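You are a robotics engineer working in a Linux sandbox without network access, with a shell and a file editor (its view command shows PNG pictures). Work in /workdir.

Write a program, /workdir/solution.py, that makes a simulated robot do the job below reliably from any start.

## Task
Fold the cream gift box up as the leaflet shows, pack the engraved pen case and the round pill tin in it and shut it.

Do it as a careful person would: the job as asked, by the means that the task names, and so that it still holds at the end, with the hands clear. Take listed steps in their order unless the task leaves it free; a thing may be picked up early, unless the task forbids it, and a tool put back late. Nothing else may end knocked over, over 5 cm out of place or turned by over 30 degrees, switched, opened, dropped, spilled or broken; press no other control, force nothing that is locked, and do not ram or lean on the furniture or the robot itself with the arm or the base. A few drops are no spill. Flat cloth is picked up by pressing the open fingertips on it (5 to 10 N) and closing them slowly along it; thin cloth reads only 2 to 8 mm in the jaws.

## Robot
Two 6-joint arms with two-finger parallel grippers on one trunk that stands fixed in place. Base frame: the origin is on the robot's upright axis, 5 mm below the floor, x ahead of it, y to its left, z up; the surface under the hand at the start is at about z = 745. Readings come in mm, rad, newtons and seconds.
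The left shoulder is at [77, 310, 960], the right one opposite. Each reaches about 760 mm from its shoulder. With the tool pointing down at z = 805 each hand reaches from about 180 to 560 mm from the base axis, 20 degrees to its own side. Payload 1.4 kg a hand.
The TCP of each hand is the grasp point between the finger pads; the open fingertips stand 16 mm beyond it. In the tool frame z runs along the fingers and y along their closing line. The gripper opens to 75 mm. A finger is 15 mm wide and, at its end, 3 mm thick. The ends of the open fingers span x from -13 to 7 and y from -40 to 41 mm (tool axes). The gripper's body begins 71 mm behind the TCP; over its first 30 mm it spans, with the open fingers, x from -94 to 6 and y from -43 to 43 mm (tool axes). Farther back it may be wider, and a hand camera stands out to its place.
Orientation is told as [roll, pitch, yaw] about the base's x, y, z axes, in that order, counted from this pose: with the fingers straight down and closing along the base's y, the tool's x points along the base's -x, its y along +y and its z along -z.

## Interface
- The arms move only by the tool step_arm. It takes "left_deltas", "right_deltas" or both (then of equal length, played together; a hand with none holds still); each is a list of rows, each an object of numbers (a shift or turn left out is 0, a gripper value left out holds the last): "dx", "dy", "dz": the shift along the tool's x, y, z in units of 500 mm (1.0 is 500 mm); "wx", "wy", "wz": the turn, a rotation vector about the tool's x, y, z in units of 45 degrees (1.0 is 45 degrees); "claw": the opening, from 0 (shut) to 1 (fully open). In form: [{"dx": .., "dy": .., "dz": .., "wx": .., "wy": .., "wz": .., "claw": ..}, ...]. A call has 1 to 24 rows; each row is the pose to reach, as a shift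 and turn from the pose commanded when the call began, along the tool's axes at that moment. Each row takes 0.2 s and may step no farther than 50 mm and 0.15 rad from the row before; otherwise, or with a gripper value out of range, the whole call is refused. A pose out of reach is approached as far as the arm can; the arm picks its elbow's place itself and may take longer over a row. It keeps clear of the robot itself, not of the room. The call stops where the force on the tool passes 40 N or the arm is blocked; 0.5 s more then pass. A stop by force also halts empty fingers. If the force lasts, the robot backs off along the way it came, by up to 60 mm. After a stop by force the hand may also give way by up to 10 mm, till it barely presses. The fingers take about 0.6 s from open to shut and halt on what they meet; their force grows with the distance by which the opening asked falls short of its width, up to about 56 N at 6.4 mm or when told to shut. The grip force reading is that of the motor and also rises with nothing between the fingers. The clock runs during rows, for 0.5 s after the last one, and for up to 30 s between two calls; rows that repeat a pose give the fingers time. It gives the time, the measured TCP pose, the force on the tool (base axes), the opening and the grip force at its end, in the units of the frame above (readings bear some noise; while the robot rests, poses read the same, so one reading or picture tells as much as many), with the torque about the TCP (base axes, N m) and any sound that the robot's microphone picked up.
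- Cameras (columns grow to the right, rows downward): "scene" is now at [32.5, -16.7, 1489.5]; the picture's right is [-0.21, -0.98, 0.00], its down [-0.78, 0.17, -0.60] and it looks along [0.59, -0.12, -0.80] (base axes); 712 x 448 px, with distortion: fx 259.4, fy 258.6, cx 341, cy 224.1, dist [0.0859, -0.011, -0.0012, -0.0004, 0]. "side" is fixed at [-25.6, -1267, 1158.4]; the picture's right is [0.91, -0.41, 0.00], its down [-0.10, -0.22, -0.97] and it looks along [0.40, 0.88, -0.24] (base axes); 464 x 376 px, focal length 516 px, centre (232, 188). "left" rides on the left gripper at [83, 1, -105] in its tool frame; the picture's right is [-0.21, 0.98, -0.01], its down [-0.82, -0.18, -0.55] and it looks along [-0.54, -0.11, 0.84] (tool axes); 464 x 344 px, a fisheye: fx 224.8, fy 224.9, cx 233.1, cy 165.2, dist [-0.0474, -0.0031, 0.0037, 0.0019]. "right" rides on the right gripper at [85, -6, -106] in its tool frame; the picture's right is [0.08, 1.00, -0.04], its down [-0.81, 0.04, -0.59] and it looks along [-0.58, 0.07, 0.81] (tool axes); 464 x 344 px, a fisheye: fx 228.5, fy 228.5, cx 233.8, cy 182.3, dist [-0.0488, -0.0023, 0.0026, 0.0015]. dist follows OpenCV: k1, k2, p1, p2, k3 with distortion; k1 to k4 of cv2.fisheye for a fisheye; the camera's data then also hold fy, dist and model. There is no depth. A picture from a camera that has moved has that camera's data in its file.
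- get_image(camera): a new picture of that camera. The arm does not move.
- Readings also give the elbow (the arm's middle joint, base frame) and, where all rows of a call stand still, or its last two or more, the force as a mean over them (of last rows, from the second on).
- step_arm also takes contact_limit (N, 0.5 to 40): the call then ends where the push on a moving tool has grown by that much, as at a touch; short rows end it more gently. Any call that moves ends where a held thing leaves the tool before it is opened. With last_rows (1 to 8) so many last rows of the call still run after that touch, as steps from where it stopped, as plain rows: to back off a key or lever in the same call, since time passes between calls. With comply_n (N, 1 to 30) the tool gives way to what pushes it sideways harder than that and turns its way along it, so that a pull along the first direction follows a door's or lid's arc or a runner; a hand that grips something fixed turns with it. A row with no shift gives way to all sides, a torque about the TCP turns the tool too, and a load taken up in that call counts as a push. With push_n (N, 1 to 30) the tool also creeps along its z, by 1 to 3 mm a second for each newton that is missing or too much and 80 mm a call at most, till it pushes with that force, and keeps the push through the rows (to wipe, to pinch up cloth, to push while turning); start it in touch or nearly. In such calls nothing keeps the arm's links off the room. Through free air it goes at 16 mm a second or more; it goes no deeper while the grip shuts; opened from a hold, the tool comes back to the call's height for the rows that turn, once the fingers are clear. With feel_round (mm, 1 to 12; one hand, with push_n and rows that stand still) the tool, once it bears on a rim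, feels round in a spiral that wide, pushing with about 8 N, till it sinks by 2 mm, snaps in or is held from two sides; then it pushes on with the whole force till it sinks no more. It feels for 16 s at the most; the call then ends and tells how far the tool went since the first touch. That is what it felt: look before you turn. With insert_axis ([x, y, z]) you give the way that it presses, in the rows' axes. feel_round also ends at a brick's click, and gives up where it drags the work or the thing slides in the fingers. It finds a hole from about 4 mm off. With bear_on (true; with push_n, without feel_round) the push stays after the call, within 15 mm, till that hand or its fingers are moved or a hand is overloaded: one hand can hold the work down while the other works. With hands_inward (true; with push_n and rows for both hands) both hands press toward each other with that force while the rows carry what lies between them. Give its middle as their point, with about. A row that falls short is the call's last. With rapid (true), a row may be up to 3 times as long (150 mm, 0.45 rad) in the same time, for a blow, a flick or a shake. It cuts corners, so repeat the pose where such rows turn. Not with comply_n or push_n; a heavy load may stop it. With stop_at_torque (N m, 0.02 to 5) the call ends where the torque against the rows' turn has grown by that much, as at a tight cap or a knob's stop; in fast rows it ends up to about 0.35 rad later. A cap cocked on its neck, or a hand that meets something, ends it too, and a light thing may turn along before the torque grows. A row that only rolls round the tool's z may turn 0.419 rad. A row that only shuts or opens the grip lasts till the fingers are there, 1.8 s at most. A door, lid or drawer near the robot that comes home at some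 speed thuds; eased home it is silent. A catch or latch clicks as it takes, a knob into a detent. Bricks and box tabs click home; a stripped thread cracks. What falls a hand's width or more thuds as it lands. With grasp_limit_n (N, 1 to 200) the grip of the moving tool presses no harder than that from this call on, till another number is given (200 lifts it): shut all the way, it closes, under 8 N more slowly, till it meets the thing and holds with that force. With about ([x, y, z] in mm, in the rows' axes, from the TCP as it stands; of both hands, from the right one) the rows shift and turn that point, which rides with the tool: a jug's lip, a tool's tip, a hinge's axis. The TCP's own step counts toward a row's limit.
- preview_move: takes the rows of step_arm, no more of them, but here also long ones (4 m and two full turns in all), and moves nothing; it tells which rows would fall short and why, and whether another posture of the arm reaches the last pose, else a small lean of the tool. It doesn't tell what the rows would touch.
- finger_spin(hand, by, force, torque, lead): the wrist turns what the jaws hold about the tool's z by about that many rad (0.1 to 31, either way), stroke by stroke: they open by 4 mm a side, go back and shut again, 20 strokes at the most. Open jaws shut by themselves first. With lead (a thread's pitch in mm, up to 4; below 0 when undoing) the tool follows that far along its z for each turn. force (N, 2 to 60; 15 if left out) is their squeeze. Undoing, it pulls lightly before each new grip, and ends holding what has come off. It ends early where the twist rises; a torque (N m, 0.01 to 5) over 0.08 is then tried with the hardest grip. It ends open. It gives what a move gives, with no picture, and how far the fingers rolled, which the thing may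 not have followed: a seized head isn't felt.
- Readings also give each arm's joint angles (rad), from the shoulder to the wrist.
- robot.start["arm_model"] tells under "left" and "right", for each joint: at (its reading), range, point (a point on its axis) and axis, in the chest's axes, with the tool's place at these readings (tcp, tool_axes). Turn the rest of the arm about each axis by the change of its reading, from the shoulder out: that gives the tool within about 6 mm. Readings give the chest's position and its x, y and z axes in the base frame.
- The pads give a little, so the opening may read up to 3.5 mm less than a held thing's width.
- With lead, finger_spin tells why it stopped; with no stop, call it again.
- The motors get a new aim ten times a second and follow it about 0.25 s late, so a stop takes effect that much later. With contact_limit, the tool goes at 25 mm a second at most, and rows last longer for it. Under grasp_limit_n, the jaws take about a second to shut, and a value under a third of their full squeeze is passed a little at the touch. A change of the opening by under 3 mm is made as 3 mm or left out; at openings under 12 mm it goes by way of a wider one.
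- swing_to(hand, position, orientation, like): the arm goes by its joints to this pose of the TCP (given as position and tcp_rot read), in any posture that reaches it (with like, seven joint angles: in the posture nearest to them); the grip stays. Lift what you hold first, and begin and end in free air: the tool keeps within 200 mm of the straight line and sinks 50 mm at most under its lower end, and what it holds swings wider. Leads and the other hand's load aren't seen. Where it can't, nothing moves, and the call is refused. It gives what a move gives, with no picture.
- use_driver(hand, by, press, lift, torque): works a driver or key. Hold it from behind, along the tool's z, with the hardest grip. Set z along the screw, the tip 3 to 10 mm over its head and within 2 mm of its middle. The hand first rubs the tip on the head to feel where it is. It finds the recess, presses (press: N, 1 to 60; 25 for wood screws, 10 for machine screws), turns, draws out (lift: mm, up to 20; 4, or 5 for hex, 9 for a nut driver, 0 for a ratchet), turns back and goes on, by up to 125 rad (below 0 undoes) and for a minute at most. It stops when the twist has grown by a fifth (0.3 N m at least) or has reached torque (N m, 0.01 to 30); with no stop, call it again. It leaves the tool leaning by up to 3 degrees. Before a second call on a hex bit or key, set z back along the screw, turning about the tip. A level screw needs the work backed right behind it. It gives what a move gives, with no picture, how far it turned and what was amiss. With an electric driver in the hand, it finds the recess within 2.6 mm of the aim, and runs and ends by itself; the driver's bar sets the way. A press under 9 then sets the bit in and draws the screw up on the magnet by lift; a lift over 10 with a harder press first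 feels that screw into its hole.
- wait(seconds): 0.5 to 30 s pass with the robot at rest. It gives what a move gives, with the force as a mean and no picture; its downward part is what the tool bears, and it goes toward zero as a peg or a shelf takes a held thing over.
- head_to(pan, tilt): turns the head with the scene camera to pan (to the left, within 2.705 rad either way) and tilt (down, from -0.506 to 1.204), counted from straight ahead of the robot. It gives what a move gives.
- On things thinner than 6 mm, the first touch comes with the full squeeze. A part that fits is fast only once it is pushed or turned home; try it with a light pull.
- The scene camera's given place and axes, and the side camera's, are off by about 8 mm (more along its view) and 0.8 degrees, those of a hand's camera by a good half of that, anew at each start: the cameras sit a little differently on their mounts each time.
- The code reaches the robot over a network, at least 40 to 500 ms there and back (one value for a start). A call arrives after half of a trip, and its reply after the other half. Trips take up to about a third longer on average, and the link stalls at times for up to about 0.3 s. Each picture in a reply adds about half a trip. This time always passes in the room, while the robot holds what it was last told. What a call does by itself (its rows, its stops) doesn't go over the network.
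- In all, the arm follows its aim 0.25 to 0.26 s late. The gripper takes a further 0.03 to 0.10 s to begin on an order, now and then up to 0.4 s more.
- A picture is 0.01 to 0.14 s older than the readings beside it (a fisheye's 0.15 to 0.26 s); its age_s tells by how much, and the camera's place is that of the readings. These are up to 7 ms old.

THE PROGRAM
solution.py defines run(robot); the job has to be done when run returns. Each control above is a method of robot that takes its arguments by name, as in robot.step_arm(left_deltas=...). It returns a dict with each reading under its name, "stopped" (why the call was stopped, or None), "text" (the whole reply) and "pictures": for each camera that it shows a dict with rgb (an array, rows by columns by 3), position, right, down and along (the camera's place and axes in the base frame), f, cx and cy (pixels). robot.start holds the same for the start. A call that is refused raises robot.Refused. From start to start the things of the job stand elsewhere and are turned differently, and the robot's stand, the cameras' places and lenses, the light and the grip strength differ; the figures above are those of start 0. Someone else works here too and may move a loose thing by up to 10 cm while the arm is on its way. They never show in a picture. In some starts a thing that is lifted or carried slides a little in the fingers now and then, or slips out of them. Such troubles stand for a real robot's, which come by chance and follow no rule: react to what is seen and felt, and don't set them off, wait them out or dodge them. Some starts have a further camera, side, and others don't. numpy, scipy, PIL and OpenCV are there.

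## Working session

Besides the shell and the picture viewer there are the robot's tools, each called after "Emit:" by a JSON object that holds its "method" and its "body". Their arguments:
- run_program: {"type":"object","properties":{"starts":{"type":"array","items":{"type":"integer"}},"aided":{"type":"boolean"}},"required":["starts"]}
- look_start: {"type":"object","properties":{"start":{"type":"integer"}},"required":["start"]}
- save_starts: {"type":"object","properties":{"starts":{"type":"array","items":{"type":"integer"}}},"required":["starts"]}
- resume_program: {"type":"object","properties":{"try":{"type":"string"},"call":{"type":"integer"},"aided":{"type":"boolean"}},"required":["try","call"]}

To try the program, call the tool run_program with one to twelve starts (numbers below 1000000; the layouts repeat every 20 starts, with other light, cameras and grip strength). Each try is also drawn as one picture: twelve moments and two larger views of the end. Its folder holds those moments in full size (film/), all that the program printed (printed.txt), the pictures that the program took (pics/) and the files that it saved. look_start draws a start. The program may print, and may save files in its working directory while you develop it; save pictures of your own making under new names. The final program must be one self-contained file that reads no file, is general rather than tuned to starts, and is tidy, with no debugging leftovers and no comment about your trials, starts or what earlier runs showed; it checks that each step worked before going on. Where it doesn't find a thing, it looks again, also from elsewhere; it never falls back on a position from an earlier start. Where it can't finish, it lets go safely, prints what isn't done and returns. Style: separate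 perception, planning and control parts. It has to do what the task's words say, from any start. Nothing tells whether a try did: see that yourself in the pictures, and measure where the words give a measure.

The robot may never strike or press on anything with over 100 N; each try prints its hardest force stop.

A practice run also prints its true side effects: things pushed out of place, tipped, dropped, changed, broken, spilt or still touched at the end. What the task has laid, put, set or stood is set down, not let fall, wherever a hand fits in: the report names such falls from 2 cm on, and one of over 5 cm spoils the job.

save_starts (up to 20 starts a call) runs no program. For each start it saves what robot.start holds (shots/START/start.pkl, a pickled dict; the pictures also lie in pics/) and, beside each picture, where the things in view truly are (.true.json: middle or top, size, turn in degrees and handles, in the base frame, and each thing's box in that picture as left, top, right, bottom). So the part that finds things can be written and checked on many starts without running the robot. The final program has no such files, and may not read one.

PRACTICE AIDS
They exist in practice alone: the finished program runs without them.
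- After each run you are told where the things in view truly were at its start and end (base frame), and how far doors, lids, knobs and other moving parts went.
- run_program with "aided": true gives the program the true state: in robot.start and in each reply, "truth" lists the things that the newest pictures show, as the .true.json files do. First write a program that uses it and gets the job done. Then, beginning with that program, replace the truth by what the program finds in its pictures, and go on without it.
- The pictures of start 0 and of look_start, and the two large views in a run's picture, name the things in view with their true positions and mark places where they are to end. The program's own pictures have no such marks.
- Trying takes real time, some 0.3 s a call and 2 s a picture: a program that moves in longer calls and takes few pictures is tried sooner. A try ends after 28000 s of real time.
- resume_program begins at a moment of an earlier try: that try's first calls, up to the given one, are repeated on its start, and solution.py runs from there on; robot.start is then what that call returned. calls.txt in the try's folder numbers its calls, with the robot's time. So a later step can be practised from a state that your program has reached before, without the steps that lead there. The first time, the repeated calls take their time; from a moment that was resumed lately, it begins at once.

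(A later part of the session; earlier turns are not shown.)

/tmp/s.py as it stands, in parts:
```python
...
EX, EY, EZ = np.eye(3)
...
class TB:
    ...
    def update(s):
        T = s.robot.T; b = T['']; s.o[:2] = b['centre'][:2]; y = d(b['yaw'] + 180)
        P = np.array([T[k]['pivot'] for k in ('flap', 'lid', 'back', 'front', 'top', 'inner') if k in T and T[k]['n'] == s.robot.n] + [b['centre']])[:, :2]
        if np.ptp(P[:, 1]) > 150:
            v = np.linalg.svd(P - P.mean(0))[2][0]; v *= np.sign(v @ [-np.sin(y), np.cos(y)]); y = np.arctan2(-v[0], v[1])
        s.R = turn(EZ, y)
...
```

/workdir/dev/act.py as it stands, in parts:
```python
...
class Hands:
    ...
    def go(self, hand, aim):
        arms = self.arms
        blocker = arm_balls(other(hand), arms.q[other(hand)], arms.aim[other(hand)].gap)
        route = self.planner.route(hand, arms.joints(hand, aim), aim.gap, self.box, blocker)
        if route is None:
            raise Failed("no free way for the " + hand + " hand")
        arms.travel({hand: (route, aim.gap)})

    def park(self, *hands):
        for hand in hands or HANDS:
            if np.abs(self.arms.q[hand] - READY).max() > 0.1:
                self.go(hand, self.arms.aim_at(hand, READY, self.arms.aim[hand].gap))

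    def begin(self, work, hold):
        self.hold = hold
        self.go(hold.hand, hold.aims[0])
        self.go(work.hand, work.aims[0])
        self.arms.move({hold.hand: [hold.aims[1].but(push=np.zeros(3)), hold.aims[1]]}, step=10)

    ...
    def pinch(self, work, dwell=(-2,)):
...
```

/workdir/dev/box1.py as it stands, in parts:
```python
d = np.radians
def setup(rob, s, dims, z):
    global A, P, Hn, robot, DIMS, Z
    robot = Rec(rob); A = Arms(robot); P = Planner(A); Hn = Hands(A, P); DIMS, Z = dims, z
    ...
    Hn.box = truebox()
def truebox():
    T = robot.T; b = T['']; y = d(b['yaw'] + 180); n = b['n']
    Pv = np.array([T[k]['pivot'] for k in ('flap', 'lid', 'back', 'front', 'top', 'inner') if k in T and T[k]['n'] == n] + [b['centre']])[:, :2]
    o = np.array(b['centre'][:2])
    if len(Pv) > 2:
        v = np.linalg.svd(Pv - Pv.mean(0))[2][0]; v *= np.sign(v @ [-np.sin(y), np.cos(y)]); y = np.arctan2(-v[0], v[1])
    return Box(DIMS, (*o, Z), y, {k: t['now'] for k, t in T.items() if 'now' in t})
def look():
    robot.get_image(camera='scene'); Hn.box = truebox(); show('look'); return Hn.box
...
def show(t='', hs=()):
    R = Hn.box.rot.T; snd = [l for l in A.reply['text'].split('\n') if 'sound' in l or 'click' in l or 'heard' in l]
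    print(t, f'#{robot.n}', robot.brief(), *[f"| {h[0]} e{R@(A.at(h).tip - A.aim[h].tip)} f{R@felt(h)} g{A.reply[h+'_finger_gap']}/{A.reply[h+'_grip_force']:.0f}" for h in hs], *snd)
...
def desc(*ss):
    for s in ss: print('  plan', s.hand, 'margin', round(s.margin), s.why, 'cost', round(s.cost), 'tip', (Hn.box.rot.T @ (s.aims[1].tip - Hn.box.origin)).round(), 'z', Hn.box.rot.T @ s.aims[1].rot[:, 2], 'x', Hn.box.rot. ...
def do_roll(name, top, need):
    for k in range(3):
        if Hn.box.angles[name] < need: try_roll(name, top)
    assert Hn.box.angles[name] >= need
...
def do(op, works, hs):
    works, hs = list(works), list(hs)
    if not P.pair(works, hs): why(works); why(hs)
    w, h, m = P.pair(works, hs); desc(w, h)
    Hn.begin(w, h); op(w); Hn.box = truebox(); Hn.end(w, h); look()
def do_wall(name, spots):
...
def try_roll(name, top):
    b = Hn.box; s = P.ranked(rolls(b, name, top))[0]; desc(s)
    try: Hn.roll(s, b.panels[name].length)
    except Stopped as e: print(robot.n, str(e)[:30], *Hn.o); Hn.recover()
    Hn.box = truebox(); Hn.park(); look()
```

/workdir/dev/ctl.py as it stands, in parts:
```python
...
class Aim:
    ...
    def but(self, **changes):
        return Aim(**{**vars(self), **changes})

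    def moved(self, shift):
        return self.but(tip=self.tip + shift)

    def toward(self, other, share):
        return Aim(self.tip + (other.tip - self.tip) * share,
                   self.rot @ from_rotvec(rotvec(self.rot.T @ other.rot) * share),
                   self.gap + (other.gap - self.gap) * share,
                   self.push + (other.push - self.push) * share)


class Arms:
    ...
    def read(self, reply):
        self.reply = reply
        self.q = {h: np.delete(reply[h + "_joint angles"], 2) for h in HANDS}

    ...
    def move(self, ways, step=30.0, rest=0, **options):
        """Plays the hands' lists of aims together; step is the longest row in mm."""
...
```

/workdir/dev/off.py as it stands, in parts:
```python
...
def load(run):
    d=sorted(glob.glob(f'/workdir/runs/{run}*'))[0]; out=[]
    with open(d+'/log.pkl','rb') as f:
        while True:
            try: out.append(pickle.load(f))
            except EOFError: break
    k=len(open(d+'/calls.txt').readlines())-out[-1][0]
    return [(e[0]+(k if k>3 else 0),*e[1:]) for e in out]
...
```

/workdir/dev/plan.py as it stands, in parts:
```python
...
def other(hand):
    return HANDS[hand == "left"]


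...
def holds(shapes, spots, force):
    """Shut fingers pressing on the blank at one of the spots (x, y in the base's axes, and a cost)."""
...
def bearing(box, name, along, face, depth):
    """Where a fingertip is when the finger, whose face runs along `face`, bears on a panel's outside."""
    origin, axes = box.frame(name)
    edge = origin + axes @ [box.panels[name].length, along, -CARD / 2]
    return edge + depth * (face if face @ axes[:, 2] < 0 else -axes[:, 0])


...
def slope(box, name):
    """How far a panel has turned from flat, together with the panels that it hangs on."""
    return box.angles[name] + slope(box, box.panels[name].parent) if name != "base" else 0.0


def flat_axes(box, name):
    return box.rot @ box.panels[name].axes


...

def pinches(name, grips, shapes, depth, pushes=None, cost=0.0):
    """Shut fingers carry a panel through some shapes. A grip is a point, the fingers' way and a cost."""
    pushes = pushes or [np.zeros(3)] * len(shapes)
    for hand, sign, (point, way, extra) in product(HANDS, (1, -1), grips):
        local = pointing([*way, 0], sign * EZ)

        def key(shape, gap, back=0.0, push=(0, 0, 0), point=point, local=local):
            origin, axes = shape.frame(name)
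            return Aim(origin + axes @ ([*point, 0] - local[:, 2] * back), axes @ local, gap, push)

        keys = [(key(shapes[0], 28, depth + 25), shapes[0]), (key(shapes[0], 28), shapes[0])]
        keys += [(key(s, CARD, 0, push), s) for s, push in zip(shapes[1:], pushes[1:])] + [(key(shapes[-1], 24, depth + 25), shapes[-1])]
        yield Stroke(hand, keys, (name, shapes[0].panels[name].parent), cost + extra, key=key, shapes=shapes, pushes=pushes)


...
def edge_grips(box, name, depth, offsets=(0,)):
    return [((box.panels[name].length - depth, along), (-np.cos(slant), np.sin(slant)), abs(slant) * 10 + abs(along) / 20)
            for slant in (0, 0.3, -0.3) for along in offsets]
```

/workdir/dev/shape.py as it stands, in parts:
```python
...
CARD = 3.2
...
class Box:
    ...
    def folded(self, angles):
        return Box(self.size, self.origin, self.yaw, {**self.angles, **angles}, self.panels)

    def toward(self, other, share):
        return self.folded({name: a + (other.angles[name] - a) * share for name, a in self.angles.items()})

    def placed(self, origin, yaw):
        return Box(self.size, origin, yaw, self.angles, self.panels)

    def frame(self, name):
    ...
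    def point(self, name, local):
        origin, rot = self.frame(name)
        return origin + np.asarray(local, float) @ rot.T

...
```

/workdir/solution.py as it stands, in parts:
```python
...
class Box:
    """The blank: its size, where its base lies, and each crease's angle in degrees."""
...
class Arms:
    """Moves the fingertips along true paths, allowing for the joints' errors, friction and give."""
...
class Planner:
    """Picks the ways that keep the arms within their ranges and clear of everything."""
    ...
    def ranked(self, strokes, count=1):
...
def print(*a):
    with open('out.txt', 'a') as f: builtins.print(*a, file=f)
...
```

```bash
cd /workdir && cat dev/dry.py && cat dev/e13.py && ls runs | tail -2
```

```text
"""Kinematic stand-in for the robot: catches crashes and unreachable rows."""
import sys,os,runpy
exec(open('/workdir/dev/off.py').read())
class Dry:
    class Refused(Exception): pass
    def __init__(s,n):
        s.start=pickle.load(open(f'/workdir/shots/{n}/start.pkl','rb')); s.start['truth']=list(truth0(n).values())
        s.cmd={h:(np.array(s.start[h+'_position']),from_rpy(s.start[h+'_tcp_rot'])) for h in HANDS}; s.gap={h:75 for h in HANDS}; s.n=0; s.t=0
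    def reply(s):
        r=dict(s.start,pictures={},time=s.t); s.n+=1
        for h in HANDS:
            r[h+'_position']=list(s.cmd[h][0]); r[h+'_tcp_rot']=list(to_rpy(s.cmd[h][1])); r[h+'_joint angles']=list(np.insert(inverse(h,*s.cmd[h])[0],2,0)); r[h+'_finger_gap']=s.gap[h]
        return r
    def step_arm(s,**kw):
        for h in HANDS:
            rows=kw.get(h+'_deltas')
            if not rows: continue
            assert 1<=len(rows)<=24; p0,R0=s.cmd[h]; bad=None; n=len(rows)
            for w in rows:
                p=p0+R0@[w.get(k,0)*500 for k in('dx','dy','dz')]; R=R0@from_rotvec(np.array([w.get(k,0) for k in('wx','wy','wz')])*np.pi/4)
                assert np.linalg.norm(p-s.cmd[h][0])<=50 and np.linalg.norm(rotvec(R.T@s.cmd[h][1]))<=.15
                if 'claw' in w: assert 0<=w['claw']<=1; s.gap[h]=75*w['claw']
                s.cmd[h]=(p,R); q,m=inverse(h,p,R)
                if m<3 or (q<JOINT_RANGE[:,0]).any() or (q>JOINT_RANGE[:,1]).any(): bad=(np.round(q,2).tolist(),round(m))
            if bad: print('UNREACHABLE call',s.n+1,h,bad)
        s.t+=n*.2+.7
        return s.reply()
    def swing_to(s,hand,position,orientation): s.cmd[hand]=(np.array(position),from_rpy(orientation)); return s.reply()
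    def get_image(s,camera): s.n+=1; return dict(stopped=None,truth=s.start['truth'],pictures={camera:s.start['pictures'][camera]})
    def wait(s,seconds): return s.reply()
    def head_to(s,pan,tilt): return s.reply()
os.makedirs('/tmp/dry',exist_ok=True); os.chdir('/tmp/dry')
if os.path.exists('out.txt'): os.remove('out.txt')
r=Dry(int(sys.argv[1])); G=runpy.run_path(sys.argv[2] if len(sys.argv)>2 else '/workdir/solution.py')
if 'RESUME' in G: r.cmd=pickle.loads(G['RESUME'])[0]; r.start['truth']=G['RESUME_T']; r.start=r.reply()|{'pictures':r.start['pictures']}
G['run'](r); print('dry ok',r.n,'calls',round(r.t),'s')
def presses(box, hand):
    axes = box.rot
    for along, lean, cant, spin in product((45, -45, 60, -60), (0, 20, 35), (0, 20, -20, 35, -35), (0, 90, -90, 180)):
        rot = axes @ tilt(EY, cant) @ tilt(EX, lean) @ tilt(EZ, spin) @ TOOL_DOWN
        down = Aim(box.point('top', [STRIP / 2, 0, -CARD / 2]) + axes[:, 0] * along, rot, 0, -30 * EZ)
        yield Stroke(hand, [(Aim(down.tip + 40 * EZ, rot), box), (down, box)], ('front', 'top', 'inner', 'front ear+', 'front ear-'), lean / 10 + abs(cant) / 10 + 3 * (spin % 180 == 0))
def run(rob):
    setup(rob, 2, (196, 163, 47), 738.6); b = Hn.box
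    r = A.aim['right']; A.move({'right': [r.but(push=0 * EZ), r.but(push=0 * EZ).moved(60 * EZ - 30 * r.rot[:, 2])]}); show('free', ['left'])
    home = b.folded(dict(front=90, top=90, inner=90)); Hn.box = home
    P.things['arm'] = arm_balls('left', A.q['left'], 12)
    s = P.ranked(presses(home, 'right'))[0]; desc(s); del P.things['arm']
    Hn.go('right', s.aims[0]); A.move({'right': s.aims[1].but(push=0 * EZ).moved(4 * EZ)}, step=8)
    for f, g in ((4, 0), (10, 0), (10, 12), (14, 12), (18, 12), (22, 12), (26, 12), (30, 12), (33, 12), (30, 0), (30, 15), (30, 0)):
        try: A.move({'right': s.aims[1].but(push=-f * EZ), 'left': A.aim['left'].but(gap=g, push=0 * EZ)}, rest=3)
        except Stopped as e: print(e)
        show((f, g), ['right', 'left'])
    A.move({'right': [s.aims[1].but(push=0 * EZ), s.aims[0]]}); show('up')
    A.move({'left': [A.aim['left'].but(gap=40)] * 3}); show('open')
    A.move({'left': A.aim['left'].moved(70 * EZ)}); look()
038_start2
039_start2
```

```bash
cd /workdir && sed -i 's/product((45, -45, 60, -60), (0, 20, 35), (0, 20, -20, 35, -35), (0, 90, -90, 180))/product((-35, -50, -65), (0, 15, 30, 45), (0, -15, -30, -45), (0, 45, -45, 90, -90, 135, -135))/' dev/e13.py && sed -i "s/    s = P.ranked(presses(home, 'right'))\[0\]/    why(list(presses(home, 'right'))); s = P.ranked(presses(home, 'right'))[0]/" dev/e13.py && bash dev/mk e13 037 325 && python3 dev/dry.py 2 2>&1 | tail -3; cat /tmp/dry/out.txt | head -6
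```

```text
dry ok 20 calls 34 s
free #326 top=56 front=91 inner=123 fe+=90 fe-=90 side+=90 side-=90 be+=75 be-=75 box=(395,84,740,5,0) | l e[-1.5  5.  -5.5] f[-0.3 -0.1  2.9] g75/0
why right 10 arm reach [71, 70] room [(10, 'arm'), (13, 'arm')] [ 80 101 188   2 134 160]
why right 5 arm reach [139, 139] room [(5, 'arm'), (11, 'deck')] [ 89  98 221 -64 155 121]
why right 4 sent deck reach [111, 111] room [(8, 'arm'), (19, 'arm')] [ 87  94 214 -40 149 136]
  plan right margin 10 arm cost 4 tip [-65.  78.  50.] z [-0.   0.7 -0.7] x [-0.7  0.5  0.5]
(4, 0) #329  | r e[-10.4 -10.1 -29.5] f[ 0.1 -1.4  0.5] g0.0/0 | l e[-1.5  5.  -5.5] f[-0.3 -0.1  2.9] g0.0/0
```

Emit:
{"method": "resume_program", "body": {"try": "037_start2", "call": 325, "aided": true}}

```text
start 2: the program ran to its end; ended at 962 s after 19 calls; force stops 0; side effects: none; picture: runs/040_start2/film.png
truly, at the start (base frame, mm): cream gift box middle [381.0, 112.0, 740.0], turned -168.0 degrees; engraved pen case middle [459.0, -290.0, 749.0], turned 173.0 degrees; cream gift box inside top [381.0, 110.0, 742.0], turned -168.0 degrees; round pill tin middle [393.0, 386.0, 748.0], turned 4.0 degrees; cream gift box wall top middle [354.0, 241.0, 740.0], turned to -0.0 degrees (shut 90.0, open 0.0); cream gift box front wall middle [360.0, 215.0, 740.0], turned to -0.0 degrees (shut 90.0, open 0.0); cream gift box inner wall middle [349.0, 267.0, 740.0], turned to 0.0 degrees (shut 90.0, open 0.0); cream gift box left front ear middle [478.0, 242.0, 740.0], turned to -0.0 degrees (shut 90.0, open 0.0); cream gift box right front ear middle [240.0, 193.0, 740.0], turned to -0.0 degrees (shut 90.0, open 0.0); cream gift box left side middle [500.0, 136.0, 740.0], turned to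 0.0 degrees (shut 90.0, open 0.0); cream gift box right side middle [262.0, 88.0, 740.0], turned to 0.0 degrees (shut 90.0, open 0.0); cream gift box back wall middle [402.0, 9.0, 740.0], turned to -0.0 degrees (shut 90.0, open 0.0); cream gift box left back ear middle [521.0, 34.0, 740.0], turned to 0.0 degrees (shut 90.0, open 0.0); cream gift box right back ear middle [283.0, -15.0, 740.0], turned to 0.0 degrees (shut 90.0, open 0.0); cream gift box lid flap middle [441.0, -182.0, 740.0], turned to 0.0 degrees (shut 90.0, open 0.0); cream gift box lid middle [422.0, -89.0, 740.0], turned to 0.0 degrees (shut 90.0, open 0.0)
truly, at the end (base frame, mm): cream gift box middle [396.0, 92.0, 740.0], turned -176.0 degrees; engraved pen case middle [459.0, -290.0, 749.0], turned 173.0 degrees; cream gift box inside top [396.0, 90.0, 742.0], turned -176.0 degrees; round pill tin middle [393.0, 386.0, 748.0], turned 4.0 degrees; cream gift box wall top middle [390.0, 170.0, 788.0], turned to 75.1 degrees (shut 90.0, open 0.0); cream gift box right front ear middle [321.0, 165.0, 764.0], turned to 89.6 degrees (shut 90.0, open 0.0); cream gift box inner wall middle [390.0, 166.0, 766.0], turned to 103.7 degrees (shut 90.0, open 0.0); cream gift box front wall middle [390.0, 173.0, 764.0], turned to 89.6 degrees (shut 90.0, open 0.0); cream gift box right side middle [297.0, 84.0, 764.0], turned to 88.8 degrees (shut 90.0, open 0.0); cream gift box left side middle [494.0, 99.0, 764.0], turned to 89.1 degrees (shut 90.0, open 0.0); cream gift box right back ear middle [329.0, 1.0, 764.0], turned to 74.9 degrees (shut 90.0, open 0.0); cream gift box left back ear middle [475.0, 12.0, 764.0], turned to 74.8 degrees (shut 90.0, open 0.0); cream gift box back wall middle [403.0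, -13.0, 740.0], turned to -0.0 degrees (shut 90.0, open 0.0); cream gift box right lid wing middle [300.0, -124.0, 740.0], turned to -0.0 degrees (shut 90.0, open 0.0); cream gift box lid middle [411.0, -113.0, 740.0], turned to 0.0 degrees (shut 90.0, open 0.0); cream gift box left lid wing middle [522.0, -108.0, 740.0], turned to 0.0 degrees (shut 90.0, open 0.0)
truly, parts that move: cream gift box wall top turns from 90 (shut) to 0 (open) degrees: -0 at the start, -0 to 80.9 on the way, 75.1 at the end; cream gift box front wall turns from 90 (shut) to 0 (open) degrees: -0 at the start, -0 to 90.7 on the way, 89.6 at the end; cream gift box inner wall turns from 90 (shut) to 0 (open) degrees: 0 at the start, 0 to 123.2 on the way, 103.7 at the end; cream gift box left front ear turns from 90 (shut) to 0 (open) degrees: -0 at the start, -0 to -0 on the way, -0 at the end; cream gift box right front ear turns from 90 (shut) to 0 (open) degrees: -0 at the start, -0 to 90 on the way, 89.6 at the end; cream gift box left side turns from 90 (shut) to 0 (open) degrees: 0 at the start, 0 to 89.5 on the way, 89.1 at the end; cream gift box right side turns from 90 (shut) to 0 (open) degrees: 0 at the start, 0 to 89.5 on the way, 88.8 at the end; cream gift box back wall turns from 90 (shut) to 0 (open) degrees: -0 at the start, -1.3 to -0 on the way, -0 at the end
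```

```bash
cd /workdir && bash dev/out | grep -v why
```

```text
== 040_start2
free #326 inner=123 top=57 front=91 fe-=90 side-=90 side+=90 be-=75 be+=75 fe+=90 box=(395,84,740,5,0) | l e[-3.6 3.1 1.8] f[2.1 -1.4 -4.8] g8.2/59
 plan right margin 11 arm cost 4 tip [-65 78 50] z [-0 0.7 -0.7] x [-0.7 0.5 0.5]
(4, 0) #329 | r e[-2.8 2.8 3 ] f[-0.3 -1.5 -3.8] g0.0/45 | l e[-3 4.2 1.8] f[2.1 -1.5 -5 ] g8.2/59
(10, 0) #330 | r e[-2.4 1.9 0.7] f[-0.6 -1.6 -10.7] g0.0/46 | l e[-3 4.3 1.8] f[2.1 -1.6 -5.1] g8.2/59
(10, 12) #331 inner=120 box=(396,86,741,5,1) | r e[-1.6 3 1.6] f[-0.9 -2.2 -11.1] g0.0/45 | l e[-2 4.7 1.2] f[1.6 -1.4 -3.9] g10.2/4
(14, 12) #332 | r e[-1.9 2.8 -0.2] f[-1.1 -2.7 -15.3] g0.0/45 | l e[-1.8 5.1 1.1] f[1.6 -1.5 -3.9] g10.2/5
(18, 12) #333 inner=116 top=62 box=(396,86,743,5,2) | r e[-3.5 4.6 -1.8] f[-1.4 -3.9 -19.8] g0.0/45 | l e[-1.9 6.5 0.7] f[1.5 -1.6 -3.3] g10.9/3
(22, 12) #334 inner=111 top=68 box=(396,86,745,5,3) | r e[-4.3 4.8 -3.7] f[-2 -5.2 -24.3] g0.0/46 | l e[-1.3 8 0.3] f[1.5 -1.8 -3.3] g10.9/3
(26, 12) #335 inner=100 top=80 | r e[-6.8 4.8 -8.2] f[-2.1 -6.1 -28.1] g0.0/45 | l e[-0.7 9.3 0.3] f[1.4 -1.9 -3.5] g10.9/4 heard: click, click
(30, 12) #336 | r e[-8.1 3.6 -13.1] f[-2.2 -6.4 -31.9] g0.0/45 | l e[-0.7 9.3 0.3] f[1.4 -1.9 -3.5] g10.9/4
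(33, 12) #337 box=(396,88,747,5,5) | r e[-7.4 3.9 -14.3] f[-2.3 -6.6 -35.2] g0.0/45 | l e[-0.4 10 0.3] f[1.3 -2 -3.6] g11.2/5
(30, 0) #338 box=(396,90,740,4,0) | r e[-4.3 3.3 -13 ] f[-2.4 -6 -32.7] g0.0/45 | l e[0.4 9.9 0.1] f[1.2 -2 -3.4] g8.8/59
(30, 15) #339 top=78 box=(395,92,740,4,0) | r e[2.7 -14.7 -52.1] f[-5.2 -8.7 -25.1] g0.0/46 | l e[0.4 13.7 0.6] f[1.6 -2.9 -4.7] g14.6/0
(30, 0) #340 inner=103 | r e[1.9 -14.1 -52.3] f[-5.2 -9.2 -24.6] g0.0/45 | l e[0.5 12.7 0.6] f[1.5 -2.7 -4.5] g8.5/58
up #341 
open #342 top=75
look #344 
```

```bash
cd /workdir; ls runs | tr '\n' ' '; for r in runs/008* runs/009* runs/01[0-2]* runs/037*; do echo $r $(stat -c '%w' $r | cut -c12-19) $(stat -c '%y' $r/solution.py $r/log.pkl $r/film.png $(ls $r/pics/*.png | head -1) $(ls $r/pics/*.png | tail -1) | cut -c12-19) $(tail -1 $r/calls.txt | cut -c1-60); done; sed -n '136,200p' runs/037_start2/calls.txt | cut -c1-60 | awk '{printf "%s | ", $0}' | cut -c1-2500
```

```text
003_start0 004_start0 005_start2 006_start2 007_start15 007_start2 008_start15 008_start2 009_start2 010_start2 011_start2 012_start2 013_start2 014_start2 015_start2 016_start2 017_start2 018_start2 019_start2 020_start2 021_start2 022_start2 023_start2 024_start2 025_start2 026_start2 027_start2 028_start2 029_start2 030_start2 031_start2 032_start2 033_start2 034_start2 035_start2 036_start2 037_start2 038_start2 039_start2 040_start2 runs/008_start15 01:06:44 01:06:44 01:08:35 00:00:00 00:00:00 00:00:00 114 211.4 s step_arm
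runs/008_start2 01:06:44 01:06:44 01:08:54 00:00:00 00:00:00 00:00:00 113 266.7 s step_arm
runs/009_start2 01:15:09 01:15:09 01:16:16 00:00:00 00:00:00 00:00:00 29 74.8 s get_image
runs/010_start2 01:17:33 01:17:33 01:19:10 00:00:00 00:00:00 00:00:00 43 99.9 s step_arm
runs/011_start2 01:19:57 01:19:57 01:21:35 00:00:00 00:00:00 00:00:00 56 98.7 s step_arm
runs/012_start2 01:22:57 01:22:57 01:24:54 00:00:00 00:00:00 00:00:00 57 113.3 s step_arm
runs/037_start2 02:57:23 02:57:23 03:09:16 00:00:00 00:00:00 00:00:00 331 940.5 s get_image
136 366.3 s step_arm | 137 371.6 s step_arm | 138 374.6 s step_arm | 139 377.1 s step_arm | 140 379.2 s step_arm | 141 383.4 s step_arm | 142 386.1 s step_arm | 143 391.6 s step_arm | 144 395.9 s step_arm | 145 398.8 s step_arm | 146 401.4 s step_arm | 147 406.1 s step_arm | 148 411.6 s step_arm | 149 412.1 s get_image | 150 418.0 s step_arm | 151 424.0 s step_arm | 152 426.8 s step_arm | 153 429.9 s step_arm | 154 432.4 s step_arm | 155 434.4 s step_arm | 156 438.6 s step_arm | 157 441.3 s step_arm | 158 446.7 s step_arm | 159 451.1 s step_arm | 160 453.9 s step_arm | 161 456.5 s step_arm | 162 461.8 s step_arm | 163 467.3 s step_arm | 164 467.8 s get_image | 165 472.8 s step_arm | 166 478.7 s step_arm | 167 480.7 s step_arm | 168 483.9 s step_arm | 169 486.3 s step_arm | 170 488.4 s step_arm | 171 492.7 s step_arm | 172 495.3 s step_arm | 173 500.7 s step_arm | 174 505.0 s step_arm | 175 507.9 s step_arm | 176 510.7 s step_arm | 177 516.7 s step_arm | 178 518.0 s step_arm | 179 522.6 s step_arm | 180 523.1 s get_image | 181 529.4 s step_arm | 182 530.7 s step_arm | 183 536.5 s step_arm | 184 538.3 s step_arm | 185 541.5 s step_arm | 186 544.0 s step_arm | 187 545.9 s step_arm | 188 550.2 s step_arm | 189 552.9 s step_arm | 190 558.3 s step_arm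 | 191 562.5 s step_arm | 192 565.7 s step_arm | 193 568.4 s step_arm | 194 574.3 s step_arm | 195 580.2 s step_arm | 196 581.5 s step_arm | 197 582.1 s get_image | 198 587.5 s step_arm | 199 590.5 s step_arm | 200 591.7 s step_arm | 
```

```bash
cd /workdir && cat > dev/e14.py <<'P'
def scoops(box, name, lifted, shapes, depth, pushes=None):
    axes = flat_axes(box, name)
    for s in pinches(name, edge_grips(box, name, depth, (0, 30, -30)), [lifted] + shapes, depth, pushes):
        grip = s.aims[1]; up = lifted.frame(name)[1][:, 2]
        along = (grip.tip - lifted.frame(name)[0]) @ axes[:, 1]
        edge = box.point(name, [box.panels[name].length, along, 0]); edge[2] = box.origin[2] + 2.5 + 7 * abs(grip.rot[2, 0])
        low = [grip.but(tip=edge + axes[:, 0] * out + up * 14) for out in (12, -10)]
        mid = box.toward(lifted, 0.5)
        s.scoop = [low[0], low[0].but(push=-1.5 * EZ), low[1].but(push=-1.5 * EZ),
                   grip.but(tip=bearing(mid, name, along, -lifted.frame(name)[1][:, 0], depth) + up * 14), grip.moved(up * 12.4)]
        s.keys = [(low[0].moved(40 * EZ), box), (low[1], box)] + s.keys[1:]; s.grip = grip
        s.aims = [a for a, _ in s.keys]
        yield s
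def scoop(w):
    for a in w.scoop: A.move({w.hand: a}, step=7); show('sc', [w.hand])
    A.move({w.hand: w.grip.but(gap=8)}, step=5)
    w.aims[1] = w.grip.but(gap=0); Hn.pinch(w)
def wing_pinches(box, name):
    panel = box.panels[name]; up = -panel.axes[1, 1]; top = (panel.outline[:, 1] * up).max() - 10
    grips = [((panel.length - 14, up * (top - 20)), (-np.sin(slant), -up * np.cos(slant)), abs(slant - 0.3) * 5) for slant in (0.15, 0.3, 0.5)]
    for back in (55, 70, 85):
        shapes = [box] + [box.folded({'back': back, name: angle}) for angle in (45, 90, 134)] + [box.folded({name: 80})]
        yield from pinches(name, grips, shapes, 20)
def run(rob):
    setup(rob, 2, (196, 163, 47), 738.6); b = Hn.box
    spots = [(0, v, (v + 40) / 20) for v in (-40, -10, 20)]
    if slope(b, 'lid') < 20:
        do_roll('flap', 34, 9); b = Hn.box
        lifted = b.folded({'back': 38 - b.angles['flap']}); c = [b.folded({'back': a}) for a in (60, 92, 55)]
        do(scoop, scoops(b, 'flap', lifted, c, 22), holds([b, c[1]], spots, 12))
    for n in ('wing+', 'wing-'):
        if Hn.box.angles[n] < 60: do(Hn.pinch, wing_pinches(Hn.box, n), holds([Hn.box], spots, 12))
    b = Hn.box
    if b.angles['flap'] < 60:
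        c = [b] + [b.folded({'back': k, 'lid': 0, 'flap': f}) for k, f in ((25, 70), (6, 133), (60, 80), (38, 80))]
        do(lambda w: Hn.pinch(w, (-3,)), pinches('flap', edge_grips(b, 'flap', 22, (0, 30, -30)), c, 22), holds([b], spots, 12))
P
cat >> dev/dry.py <<'P'
P
python3 - <<'P'
s=open('/workdir/dev/box1.py').read()
s=s.replace("def truebox():\n","def truebox():\n    if DRY and Hn.box is not None: return Hn.box\n")
s=s.replace("d = np.radians\n","d = np.radians\nimport os; DRY = os.getcwd() == '/tmp/dry'\n")
s=s.replace("Hn.begin(w, h); op(w); Hn.box = truebox();","Hn.begin(w, h); op(w); Hn.box = w.keys[-1][1] if DRY else truebox();")
s=s.replace("    Hn.box = truebox(); Hn.park(); look()","    Hn.box = s.keys[-1][1] if DRY else truebox(); Hn.park(); look()")
open('/workdir/dev/box1.py','w').write(s)
P
bash dev/mk e14 040 344 && python3 dev/dry.py 2 2>&1 | tail -3; grep -E 'plan|why' /tmp/dry/out.txt | cut -c1-300
```

```text
    w, h, m = P.pair(works, hs); desc(w, h)
    ^^^^^^^
TypeError: cannot unpack non-iterable NoneType object
  plan right margin 25 reach cost 0 tip [   0. -303.    2.] z [ 0.   0.1 -1. ] x [-1. -0.  0.]
why right -61 reach reach [119, 120, 123, 135, -61, 153, 121] room [(91, 'table'), (31, 'table'), (51, 'flap'), (52, 'flap'), (46, 'flap'), (51, 'flap'), (75, 'wing-')] [ 87 109  23 181 202  75]
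why right -68 reach reach [119, 121, 123, 126, -68, 145, 115] room [(77, 'wing+'), (31, 'table'), (47, 'wing+'), (48, 'wing+'), (36, 'flap'), (48, 'wing+'), (69, 'wing+')] [ 83 111  23 177 202  70]
why right -69 reach reach [118, 120, 122, 140, -69, 159, 125] room [(69, 'deck'), (31, 'table'), (50, 'wing-'), (54, 'wing-'), (47, 'wing-'), (54, 'wing-'), (58, 'wing-')] [ 92 107  23 184 202  80]
why left 25 reach reach [177, 184, 184] room [(48, 'inner'), (34, 'inner'), (34, 'inner')] [  39   46  192   57  116 -114]
why left 25 reach reach [183, 175, 175] room [(49, 'inner'), (32, 'inner'), (32, 'inner')] [ 47  60 214  10 138 -44]
why left 17 inner reach [152, 155, 155] room [(52, 'inner'), (17, 'inner'), (17, 'inner')] [  29   48  204   32   82 -117]
```

```bash
cd /workdir && sed -i 's/for slant in (0, 0.3, -0.3) for along in offsets/for slant in (0, 0.3, -0.3, 0.6, -0.6) for along in offsets/' dev/plan.py && python3 - <<'P'
s=open('/workdir/dev/e14.py').read()
s=s.replace("(60, 92, 55)","(60, 85, 50)")
open('/workdir/dev/e14.py','w').write(s)
P
bash dev/mk e14 040 344 && python3 dev/dry.py 2 2>&1 | tail -3; grep -E 'plan|why' /tmp/dry/out.txt | cut -c1-300
```

```text
    w, h, m = P.pair(works, hs); desc(w, h)
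    ^^^^^^^
TypeError: cannot unpack non-iterable NoneType object
  plan right margin 25 reach cost 0 tip [   0. -303.    2.] z [ 0.   0.1 -1. ] x [-1. -0.  0.]
  plan right margin 25 reach cost 6 tip [  -0. -299.   16.] z [ 0.6  0.7 -0.5] x [-0.8  0.4 -0.3]
  plan left margin 25 reach cost 3 tip [ 0. 20.  3.] z [-0.  -0.4 -0.9] x [ 0.1  0.9 -0.4]
why right -79 reach reach [-79, -56, -48, 38, 31, 33, 15] room [(4, 'flap'), (12, 'flap'), (8, 'flap'), (27, 'flap'), (8, 'flap'), (26, 'flap'), (30, 'flap')] [ 15 131  23 171  89  -3]
why right -106 reach reach [-79, -56, -106, -33, 54, 33, 15] room [(4, 'flap'), (12, 'flap'), (-5, 'flap'), (17, 'flap'), (9, 'flap'), (26, 'flap'), (30, 'flap')] [ 50 123  23 165 132 -38]
why right -140 reach reach [-140, -111, -95, 17, 47, 6, -35] room [(7, 'flap'), (-4, 'flap'), (-1, 'flap'), (38, 'flap'), (9, 'flap'), (37, 'flap'), (36, 'flap')] [ 16 135  23 186  90 -14]
why left 25 reach reach [187, 199] room [(75, 'inner'), (30, 'front')] [  46   50  186   56  117 -106]
why left 25 reach reach [177, 184] room [(48, 'inner'), (34, 'inner')] [  39   46  192   57  116 -114]
why left 25 reach reach [183, 175] room [(49, 'inner'), (32, 'inner')] [ 47  60 214  10 138 -44]
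```

```bash
cd /workdir && cat > dev/fake.py <<'P'
import runpy,sys,pickle,time
G=runpy.run_path('/workdir/solution.py'); globals().update({k:v for k,v in G.items() if k!='print'})
class R: start=pickle.load(open('/workdir/shots/2/start.pkl','rb'))
A=Arms(R); P=Planner(A)
P
cat > /tmp/m1.py <<'P'
exec(open('/workdir/dev/fake.py').read())
def wp(box, name):
    panel = box.panels[name]; up = -panel.axes[1, 1]; top = (panel.outline[:, 1] * up).max() - 10
    grips = [((panel.length - 14, up * (top - 20)), (-np.sin(slant), -up * np.cos(slant)), 0) for slant in (0, 0.2, 0.4)]
    for back in (30, 48, 70):
        shapes = [box] + [box.folded({'back': back, name: angle}) for angle in (45, 90, 134)] + [box.folded({name: 80})]
        yield from pinches(name, grips, shapes, 20)
for size in ((196,163,47),(212,191,55)):
  for yaw in (15,0,-15,-30):
    for y in (0,70,140):
        row=[]
        for x in (310,340,370,400,430):
            b=Box(size,(x,y,740),np.radians(yaw),{**dict.fromkeys(['front','top','inner','side+','side-','front ear+','front ear-'],90),'back ear+':75,'back ear-':75,'back':48,'flap':5})
            r=[P.ranked(wp(b,n)) for n in ('wing+','wing-')]
            row.append('/'.join(f'{s[0].hand[0]}{s[0].margin:2.0f}' if s else '---' for s in r))
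        print(size[0],yaw,y,'  '.join(row))
P
python3 /tmp/m1.py
```

```text
196 15 0 ---/r 4  ---/r 4  ---/r 4  ---/r 4  ---/r 4
196 15 70 ---/r 4  ---/r 4  ---/r 4  ---/r 4  ---/r 4
196 15 140 ---/---  ---/r 3  ---/r 4  ---/r 4  ---/r 4
196 0 0 r 9/---  r 9/r 4  r 9/r 4  ---/r 4  ---/r 4
196 0 70 r10/---  r 9/---  r 7/---  r 2/---  ---/---
196 0 140 r10/---  r10/r 2  r 9/---  r 9/---  ---/---
196 -15 0 r10/---  r10/---  r10/---  r10/---  r10/---
196 -15 70 r15/---  r15/---  r10/r 2  r10/r 4  r10/r10
196 -15 140 r15/---  r16/---  r16/r 2  r10/r 9  r11/r11
196 -30 0 r15/---  r15/---  r15/---  r15/---  r15/r 9
196 -30 70 r15/---  r15/---  r15/---  r15/---  r16/r 9
196 -30 140 r15/---  r15/---  r15/---  r16/---  r16/r10
212 15 0 ---/r 1  ---/r 1  ---/r 2  ---/r 2  ---/r 2
212 15 70 ---/r 1  ---/r 2  ---/r 2  ---/r 2  ---/r 2
212 15 140 ---/r 1  ---/r 1  ---/r 2  ---/r 2  ---/r 2
212 0 0 r 2/r 1  r 1/r 1  ---/r 1  ---/r 1  ---/r 1
212 0 70 r 2/r 0  r 3/r 1  ---/r 1  ---/r 1  ---/r 1
212 0 140 r 3/r11  r 2/r10  r 2/r13  ---/---  ---/---
212 -15 0 r 7/r10  r 7/r 1  r 2/---  r 2/r 2  r 3/r 1
212 -15 70 r 8/r11  r 8/r11  r 8/r12  r 8/r16  r 2/r15
212 -15 140 r17/r11  r15/r12  r 8/r12  r 8/r17  r 9/r17
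212 -30 0 r17/r10  r17/r10  r14/r10  r 8/r11  r 8/r14
212 -30 70 r17/r10  r17/r11  r17/r11  r17/r11  r17/r14
212 -30 140 r17/r11  r17/r11  r17/r11  r18/r12  r18/r14
```

```bash
cd /workdir && python3 - <<'P'
s=open('/workdir/dev/shape.py').read()
s=s.replace("""        return self.folded({name: a + (other.angles[name] - a) * share for name, a in self.angles.items()})""",
"""        angles = {name: a + (other.angles[name] - a) * share for name, a in self.angles.items()}
        return Box(self.size, self.origin + (other.origin - self.origin) * share,
                   self.yaw + (other.yaw - self.yaw) * share, angles, self.panels)""")
open('/workdir/dev/shape.py','w').write(s)
s=open('/workdir/dev/plan.py').read()
s=s.replace("def pinches(name, grips, shapes, depth, pushes=None, cost=0.0):","def pinches(name, grips, shapes, depth, pushes=None, cost=0.0, touch=(), inset=0.0):")
s=s.replace("([*point, 0] - local[:, 2] * back)","([*point, inset] - local[:, 2] * back)")
s=s.replace("(name, shapes[0].panels[name].parent), cost + extra","(name, shapes[0].panels[name].parent, *touch), cost + extra")
open('/workdir/dev/plan.py','w').write(s)
s=open('/workdir/dev/e14.py').read()
s=s.replace("pinches(name, grips, shapes, 20)","pinches(name, grips, shapes, 20, touch=['flap'])").replace("(55, 70, 85)","(box.angles['back'], 70)")
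s=s.replace("""    for n in ('wing+', 'wing-'):
""","""    b = Hn.box
    if b.yaw > 0:
        c = [b, b.placed([385, 90, Z], d(-12))]
        s = P.ranked(pinches('front', edge_grips(b, 'front', 25), c, 25, touch=('top', 'inner', 'front ear+', 'front ear-'), inset=CARD))[0]; desc(s)
        Hn.go(s.hand, s.aims[0]); Hn.pinch(s, ()); Hn.box = c[-1]; Hn.park(); look()
    for n in ('wing+', 'wing-'):
""")
open('/workdir/dev/e14.py','w').write(s)
P
bash dev/mk e14 040 344 && python3 dev/dry.py 2 2>&1 | tail -3; grep -E 'plan|why' /tmp/dry/out.txt | cut -c1-300
```

```text
    w, h, m = P.pair(works, hs); desc(w, h)
    ^^^^^^^
TypeError: cannot unpack non-iterable NoneType object
  plan right margin 25 reach cost 0 tip [   0. -303.    2.] z [ 0.   0.1 -1. ] x [-1. -0.  0.]
  plan right margin 25 reach cost 6 tip [  -0. -299.   16.] z [ 0.6  0.7 -0.5] x [-0.8  0.4 -0.3]
  plan left margin 25 reach cost 3 tip [ 0. 20.  3.] z [-0.  -0.4 -0.9] x [ 0.1  0.9 -0.4]
  plan left margin 25 reach cost 0 tip [-0. 78. 24.] z [-0. -0. -1.] x [-1. -0.  0.]
  plan right margin 9 flap cost 0 tip [ 118. -186.  126.] z [-0.3  0.6 -0.7] x [-1.  -0.2  0.2]
  plan left margin 23 side+ cost 0 tip [ -0. -40.   3.] z [ 0.1 -0.4 -0.9] x [-1.  -0.2  0. ]
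  plan right margin 8 flap cost 1 tip [-118. -186.  126.] z [ 0.1  0.6 -0.8] x [ 1.  -0.1  0.1]
  plan left margin 23 side+ cost 0 tip [ -0. -40.   3.] z [ 0.1 -0.4 -0.9] x [-1.  -0.2  0. ]
why left -32 deck reach [-2, -19, -13, 24, 4, -7, -2] room [(73, 'deck'), (39, 'flap'), (-9, 'deck'), (-32, 'deck'), (21, 'wing-'), (18, 'deck'), (35, 'wing-')] [ 133   75  123  119  226 -212]
why left -34 reach reach [-17, -34, -25, 16, -3, -18, -13] room [(63, 'flap'), (24, 'flap'), (17, 'deck'), (-15, 'wing-'), (11, 'wing-'), (14, 'wing-'), (36, 'wing-')] [ 127   80  115  118  226 -220]
why right -35 reach reach [18, 1, -12, 30, -35, 16, 41] room [(61, 'flap'), (22, 'flap'), (13, 'deck'), (-20, 'wing-'), (16, 'wing-'), (16, 'wing-'), (37, 'wing-')] [ 112   75  141  168  235 -179]
why left 25 reach reach [194, 204] room [(75, 'inner'), (28, 'front')] [  48   46  192   53  118 -104]
why left 25 reach reach [180, 187] room [(48, 'inner'), (33, 'inner')] [  40   45  194   56  116 -112]
why right 25 reach reach [121, 120] room [(62, 'wing+'), (30, 'back ear+')] [ 80  93 165  24 157 140]
```

```bash
cd /workdir && python3 - <<'P'
s=open('/workdir/dev/e14.py').read()
i=s.index("        c = [b] + [b.folded({'back': k, 'lid': 0")
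s=s[:i]+"""        do(lambda w: Hn.pinch(w, (-3,)), flap_pinches(b), holds([b], spots, 12))
def flap_pinches(b):
    for top in (130, 118, 106, 95):
        c = [b] + [b.folded({'back': k, 'lid': 0, 'flap': f}) for k, f in ((30, 70), (10, top), (10 + 0.45 * top, 0.58 * top), (35, 0.58 * top))]
        yield from pinches('flap', edge_grips(b, 'flap', 22, (0, 30, -30)), c, 22, cost=(130 - top) / 2)
"""
open('/workdir/dev/e14.py','w').write(s)
P
bash dev/mk e14 040 344 && python3 dev/dry.py 2 2>&1 | tail -3; grep -E 'plan|why' /tmp/dry/out.txt | cut -c1-300 | tail -3
```

```text
dry ok 114 calls 285 s
  plan left margin 23 side+ cost 0 tip [ -0. -40.   3.] z [ 0.1 -0.4 -0.9] x [-1.  -0.2  0. ]
  plan right margin 25 reach cost 22 tip [  30. -216.  170.] z [ 0.3  0.4 -0.9] x [-1.   0.1 -0.3]
  plan left margin 25 reach cost 2 tip [  0. -10.   3.] z [ 0.1 -0.4 -0.9] x [-0.2  0.9 -0.4]
```

Emit:
{"method": "resume_program", "body": {"try": "040_start2", "call": 344, "aided": true}}

```text
start 2: the program crashed; ended at 1167 s after 69 calls; force stops 0; side effects: none; picture: runs/041_start2/film.png
truly, at the start (base frame, mm): cream gift box middle [381.0, 112.0, 740.0], turned -168.0 degrees; engraved pen case middle [459.0, -290.0, 749.0], turned 173.0 degrees; cream gift box inside top [381.0, 110.0, 742.0], turned -168.0 degrees; round pill tin middle [393.0, 386.0, 748.0], turned 4.0 degrees; cream gift box wall top middle [354.0, 241.0, 740.0], turned to -0.0 degrees (shut 90.0, open 0.0); cream gift box front wall middle [360.0, 215.0, 740.0], turned to -0.0 degrees (shut 90.0, open 0.0); cream gift box inner wall middle [349.0, 267.0, 740.0], turned to 0.0 degrees (shut 90.0, open 0.0); cream gift box left front ear middle [478.0, 242.0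, 740.0], turned to -0.0 degrees (shut 90.0, open 0.0); cream gift box right front ear middle [240.0, 193.0, 740.0], turned to -0.0 degrees (shut 90.0, open 0.0); cream gift box left side middle [500.0, 136.0, 740.0], turned to 0.0 degrees (shut 90.0, open 0.0); cream gift box right side middle [262.0, 88.0, 740.0], turned to 0.0 degrees (shut 90.0, open 0.0); cream gift box back wall middle [402.0, 9.0, 740.0], turned to -0.0 degrees (shut 90.0, open 0.0); cream gift box left back ear middle [521.0, 34.0, 740.0], turned to 0.0 degrees (shut 90.0, open 0.0); cream gift box right back ear middle [283.0, -15.0, 740.0], turned to 0.0 degrees (shut 90.0, open 0.0); cream gift box lid flap middle [441.0, -182.0, 740.0], turned to 0.0 degrees (shut 90.0, open 0.0); cream gift box lid middle [422.0, -89.0, 740.0], turned to 0.0 degrees (shut 90.0, open 0.0)
truly, at the end (base frame, mm): cream gift box middle [385.0, 88.0, 740.0], turned 168.0 degrees; engraved pen case middle [461.0, -290.0, 749.0], turned 173.0 degrees; cream gift box inside top [385.0, 87.0, 742.0], turned 168.0 degrees; round pill tin middle [393.0, 386.0, 748.0], turned 4.0 degrees; cream gift box lid flap middle [328.0, -170.0, 851.0], turned to 14.0 degrees (shut 90.0, open 0.0); cream gift box wall top middle [402.0, 165.0, 788.0], turned to 73.5 degrees (shut 90.0, open 0.0); cream gift box right front ear middle [334.0, 180.0, 764.0], turned to 89.6 degrees (shut 90.0, open 0.0); cream gift box left lid wing middle [442.0, -111.0, 808.0], turned to 75.3 degrees (shut 90.0, open 0.0); cream gift box front wall middle [402.0, 168.0, 764.0], turned to 89.7 degrees (shut 90.0, open 0.0); cream gift box inner wall middle [401.0, 161.0, 766.0], turned to 105.3 degrees (shut 90.0, open 0.0)
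truly, parts that move: cream gift box wall top turns from 90 (shut) to 0 (open) degrees: -0 at the start, -0 to 80.9 on the way, 73.5 at the end; cream gift box front wall turns from 90 (shut) to 0 (open) degrees: -0 at the start, -0 to 90.7 on the way, 89.7 at the end; cream gift box inner wall turns from 90 (shut) to 0 (open) degrees: 0 at the start, 0 to 123.2 on the way, 105.3 at the end; cream gift box left front ear turns from 90 (shut) to 0 (open) degrees: -0 at the start, -0 to -0 on the way, -0 at the end; cream gift box right front ear turns from 90 (shut) to 0 (open) degrees: -0 at the start, -0 to 90 on the way, 89.6 at the end; cream gift box left side turns from 90 (shut) to 0 (open) degrees: 0 at the start, 0 to 89.5 on the way, 88.5 at the end; cream gift box right side turns from 90 (shut) to 0 (open) degrees: 0 at the start, 0 to 89.5 on the way, 88.5 at the end; cream gift box back wall turns from 90 (shut) to 0 (open) degrees: -0 at the start, -1.3 to 24.6 on the way, 8.7 at the end
Traceback (most recent call last):
  File "solution.py", line 933, in run
    if Hn.box.angles[n] < 60: do(Hn.pinch, wing_pinches(Hn.box, n), holds([Hn.box], spots, 12))
                              ~~^^^^^^^^^^^^^^^^^^^^^^^^^^^^^^^^^^^^^^^^^^^^^^^^^^^^^^^^^^^^^^^
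  File "solution.py", line 887, in do
    w, h, m = P.pair(works, hs); desc(w, h)
    ^^^^^^^
TypeError: cannot unpack non-iterable NoneType object
```

```bash
cd /workdir; bash dev/out | cut -c1-400
```

```text
== 041_start2
 plan right margin 25 reach cost 0 tip [0 -303 2] z [0 0.1 -1 ] x [-1 -0 0]
roll 360 -3.7:0.2 -2.8:1.2 (43.2, 0, 'top=75', 'fe-=90', 'inner=104', 'front=90', 'side-=89', 'side+=89', 'be-=75', 'be+=75', 'fe+=90', 'box=(396,91,740,4,0)') (39.1, 0) (36.4, 1) (34, 3) -3.6:0.9 -4.4:0.8 -5.2:0.4 -5.2:0.4 -4.8:0.9 (33.3, 14) (8, 33.3, 14, 'flap=12') (20, 33.3, 13, 'flap=23') (34, 33.3, 13, 'flap=37')
look #366 flap=16
 plan right margin 25 reach cost 6 tip [-0 -299 16] z [0.6 0.7 -0.5] x [-0.8 0.4 -0.3]
 plan left margin 25 reach cost 3 tip [-0 20 3] z [-0 -0.4 -0.9] x [0.1 0.9 -0.4]
sc #372 | r e[0.9 4.7 5.9] f[-0.8 -0.9 -1.4] g27.9/0
sc #373 | r e[1.1 4.9 5.5] f[-1.2 -0.9 -3.1] g27.9/0
sc #374 | r e[0.3 -4 -1.7] f[-0 2 -3.1] g28.2/0
sc #375 back=6 lid=5 | r e[-1 -1.9 -2.4] f[-0.7 0.1 0.6] g28.2/0
sc #376 back=12 lid=10 | r e[-0.3 -1.6 -2.8] f[-1 -0.3 1 ] g28.2/0
pinch #379 | r e[-0.8 -1.6 -4.9] f[-0.7 -0.3 1.2] g2.0/59
turn #380 back=18 lid=46 flap=11 box=(396,91,743,4,2) | r e[0.3 -4 -9.4] f[-5 -1.5 5.7] g2.0/59
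turn #382 be-=80 be+=80 back=25 lid=66 box=(396,91,746,4,4) | r e[0.6 -10.2 -12.2] f[-1.4 1.5 2.2] g2.0/59
turn #383 back=22 lid=36 flap=9 box=(396,90,740,4,0) | r e[-2.5 1.6 -6 ] f[-3.8 -2.7 5.3] g2.0/59
look #389 be-=76 be+=75 back=7 lid=29 flap=14
 plan left margin 25 reach cost 0 tip [-0 78 24] z [-0 -0 -1] x [-1 0 0]
pinch #392 box=(396,88,740,4,0) | l e[-1.1 -0.7 -1.5] f[0.1 0.2 0.2] g8.5/59
turn #393 box=(385,89,741,-12,0) | l e[-0.1 0.4 -0.2] f[0.2 -0.1 -0.4] g8.5/59
look #396 
 plan right margin 9 flap cost 0 tip [118 -222 75] z [-0.3 0.8 -0.6] x [-1 -0.2 0.2]
 plan left margin 23 side+ cost 0 tip [-0 -40 3] z [0.1 -0.4 -0.9] x [-1 -0.2 0 ]
pinch #402 | r e[-1.6 0.1 -1.8] f[-0.7 -0.7 0.5] g2.0/58
turn #403 wing+=44 | r e[-0.1 1 -1.3] f[0.2 0.3 -1 ] g2.0/59
turn #404 wing+=89 | r e[0.6 1.2 -0.8] f[0.1 -0 -0.5] g2.0/59
turn #405 back=10 lid=25 wing+=134 | r e[0 1.2 0.8] f[0.9 0.7 -0.9] g2.0/59
turn #406 lid=27 wing+=80 | r e[-0.8 0.9 -0.7] f[-0 -0.5 0.9] g2.0/59
look #413 wing+=75
why right -49 reach reach [-49, -42, 43, 118, 170, 103, 114] room [(-31, 'deck'), (-31, 'deck'), (7, 'deck'), (44, 'deck'), (12, 'flap'), (43, 'deck'), (44, 'deck')] [180 -27 326 -58 241 -118]
why right -75 reach reach [-47, -75, 3, 58, 92, 47, 55] room [(-19, 'deck'), (-31, 'deck'), (5, 'deck'), (13, 'deck'), (-8, 'deck'), (20, 'deck'), (30, 'deck')] [93 71 334 -188 139 -181]
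why right -82 reach reach [-47, -75, -10, -82, -82, 47, 55] room [(-19, 'deck'), (-31, 'deck'), (40, 'flap'), (18, 'flap'), (3, 'flap'), (20, 'deck'), (30, 'deck')] [108 123 23 191 165 -26]
why left 25 reach reach [194, 205] room [(75, 'top'), (28, 'front')] [49 47 191 53 118 -103]
why left 25 reach reach [181, 188] room [(48, 'top'), (33, 'inner')] [41 45 194 56 116 -112]
why right 25 reach reach [134, 135] room [(73, 'lid'), (34, 'lid')] [80 75 144 59 128 -71]
```

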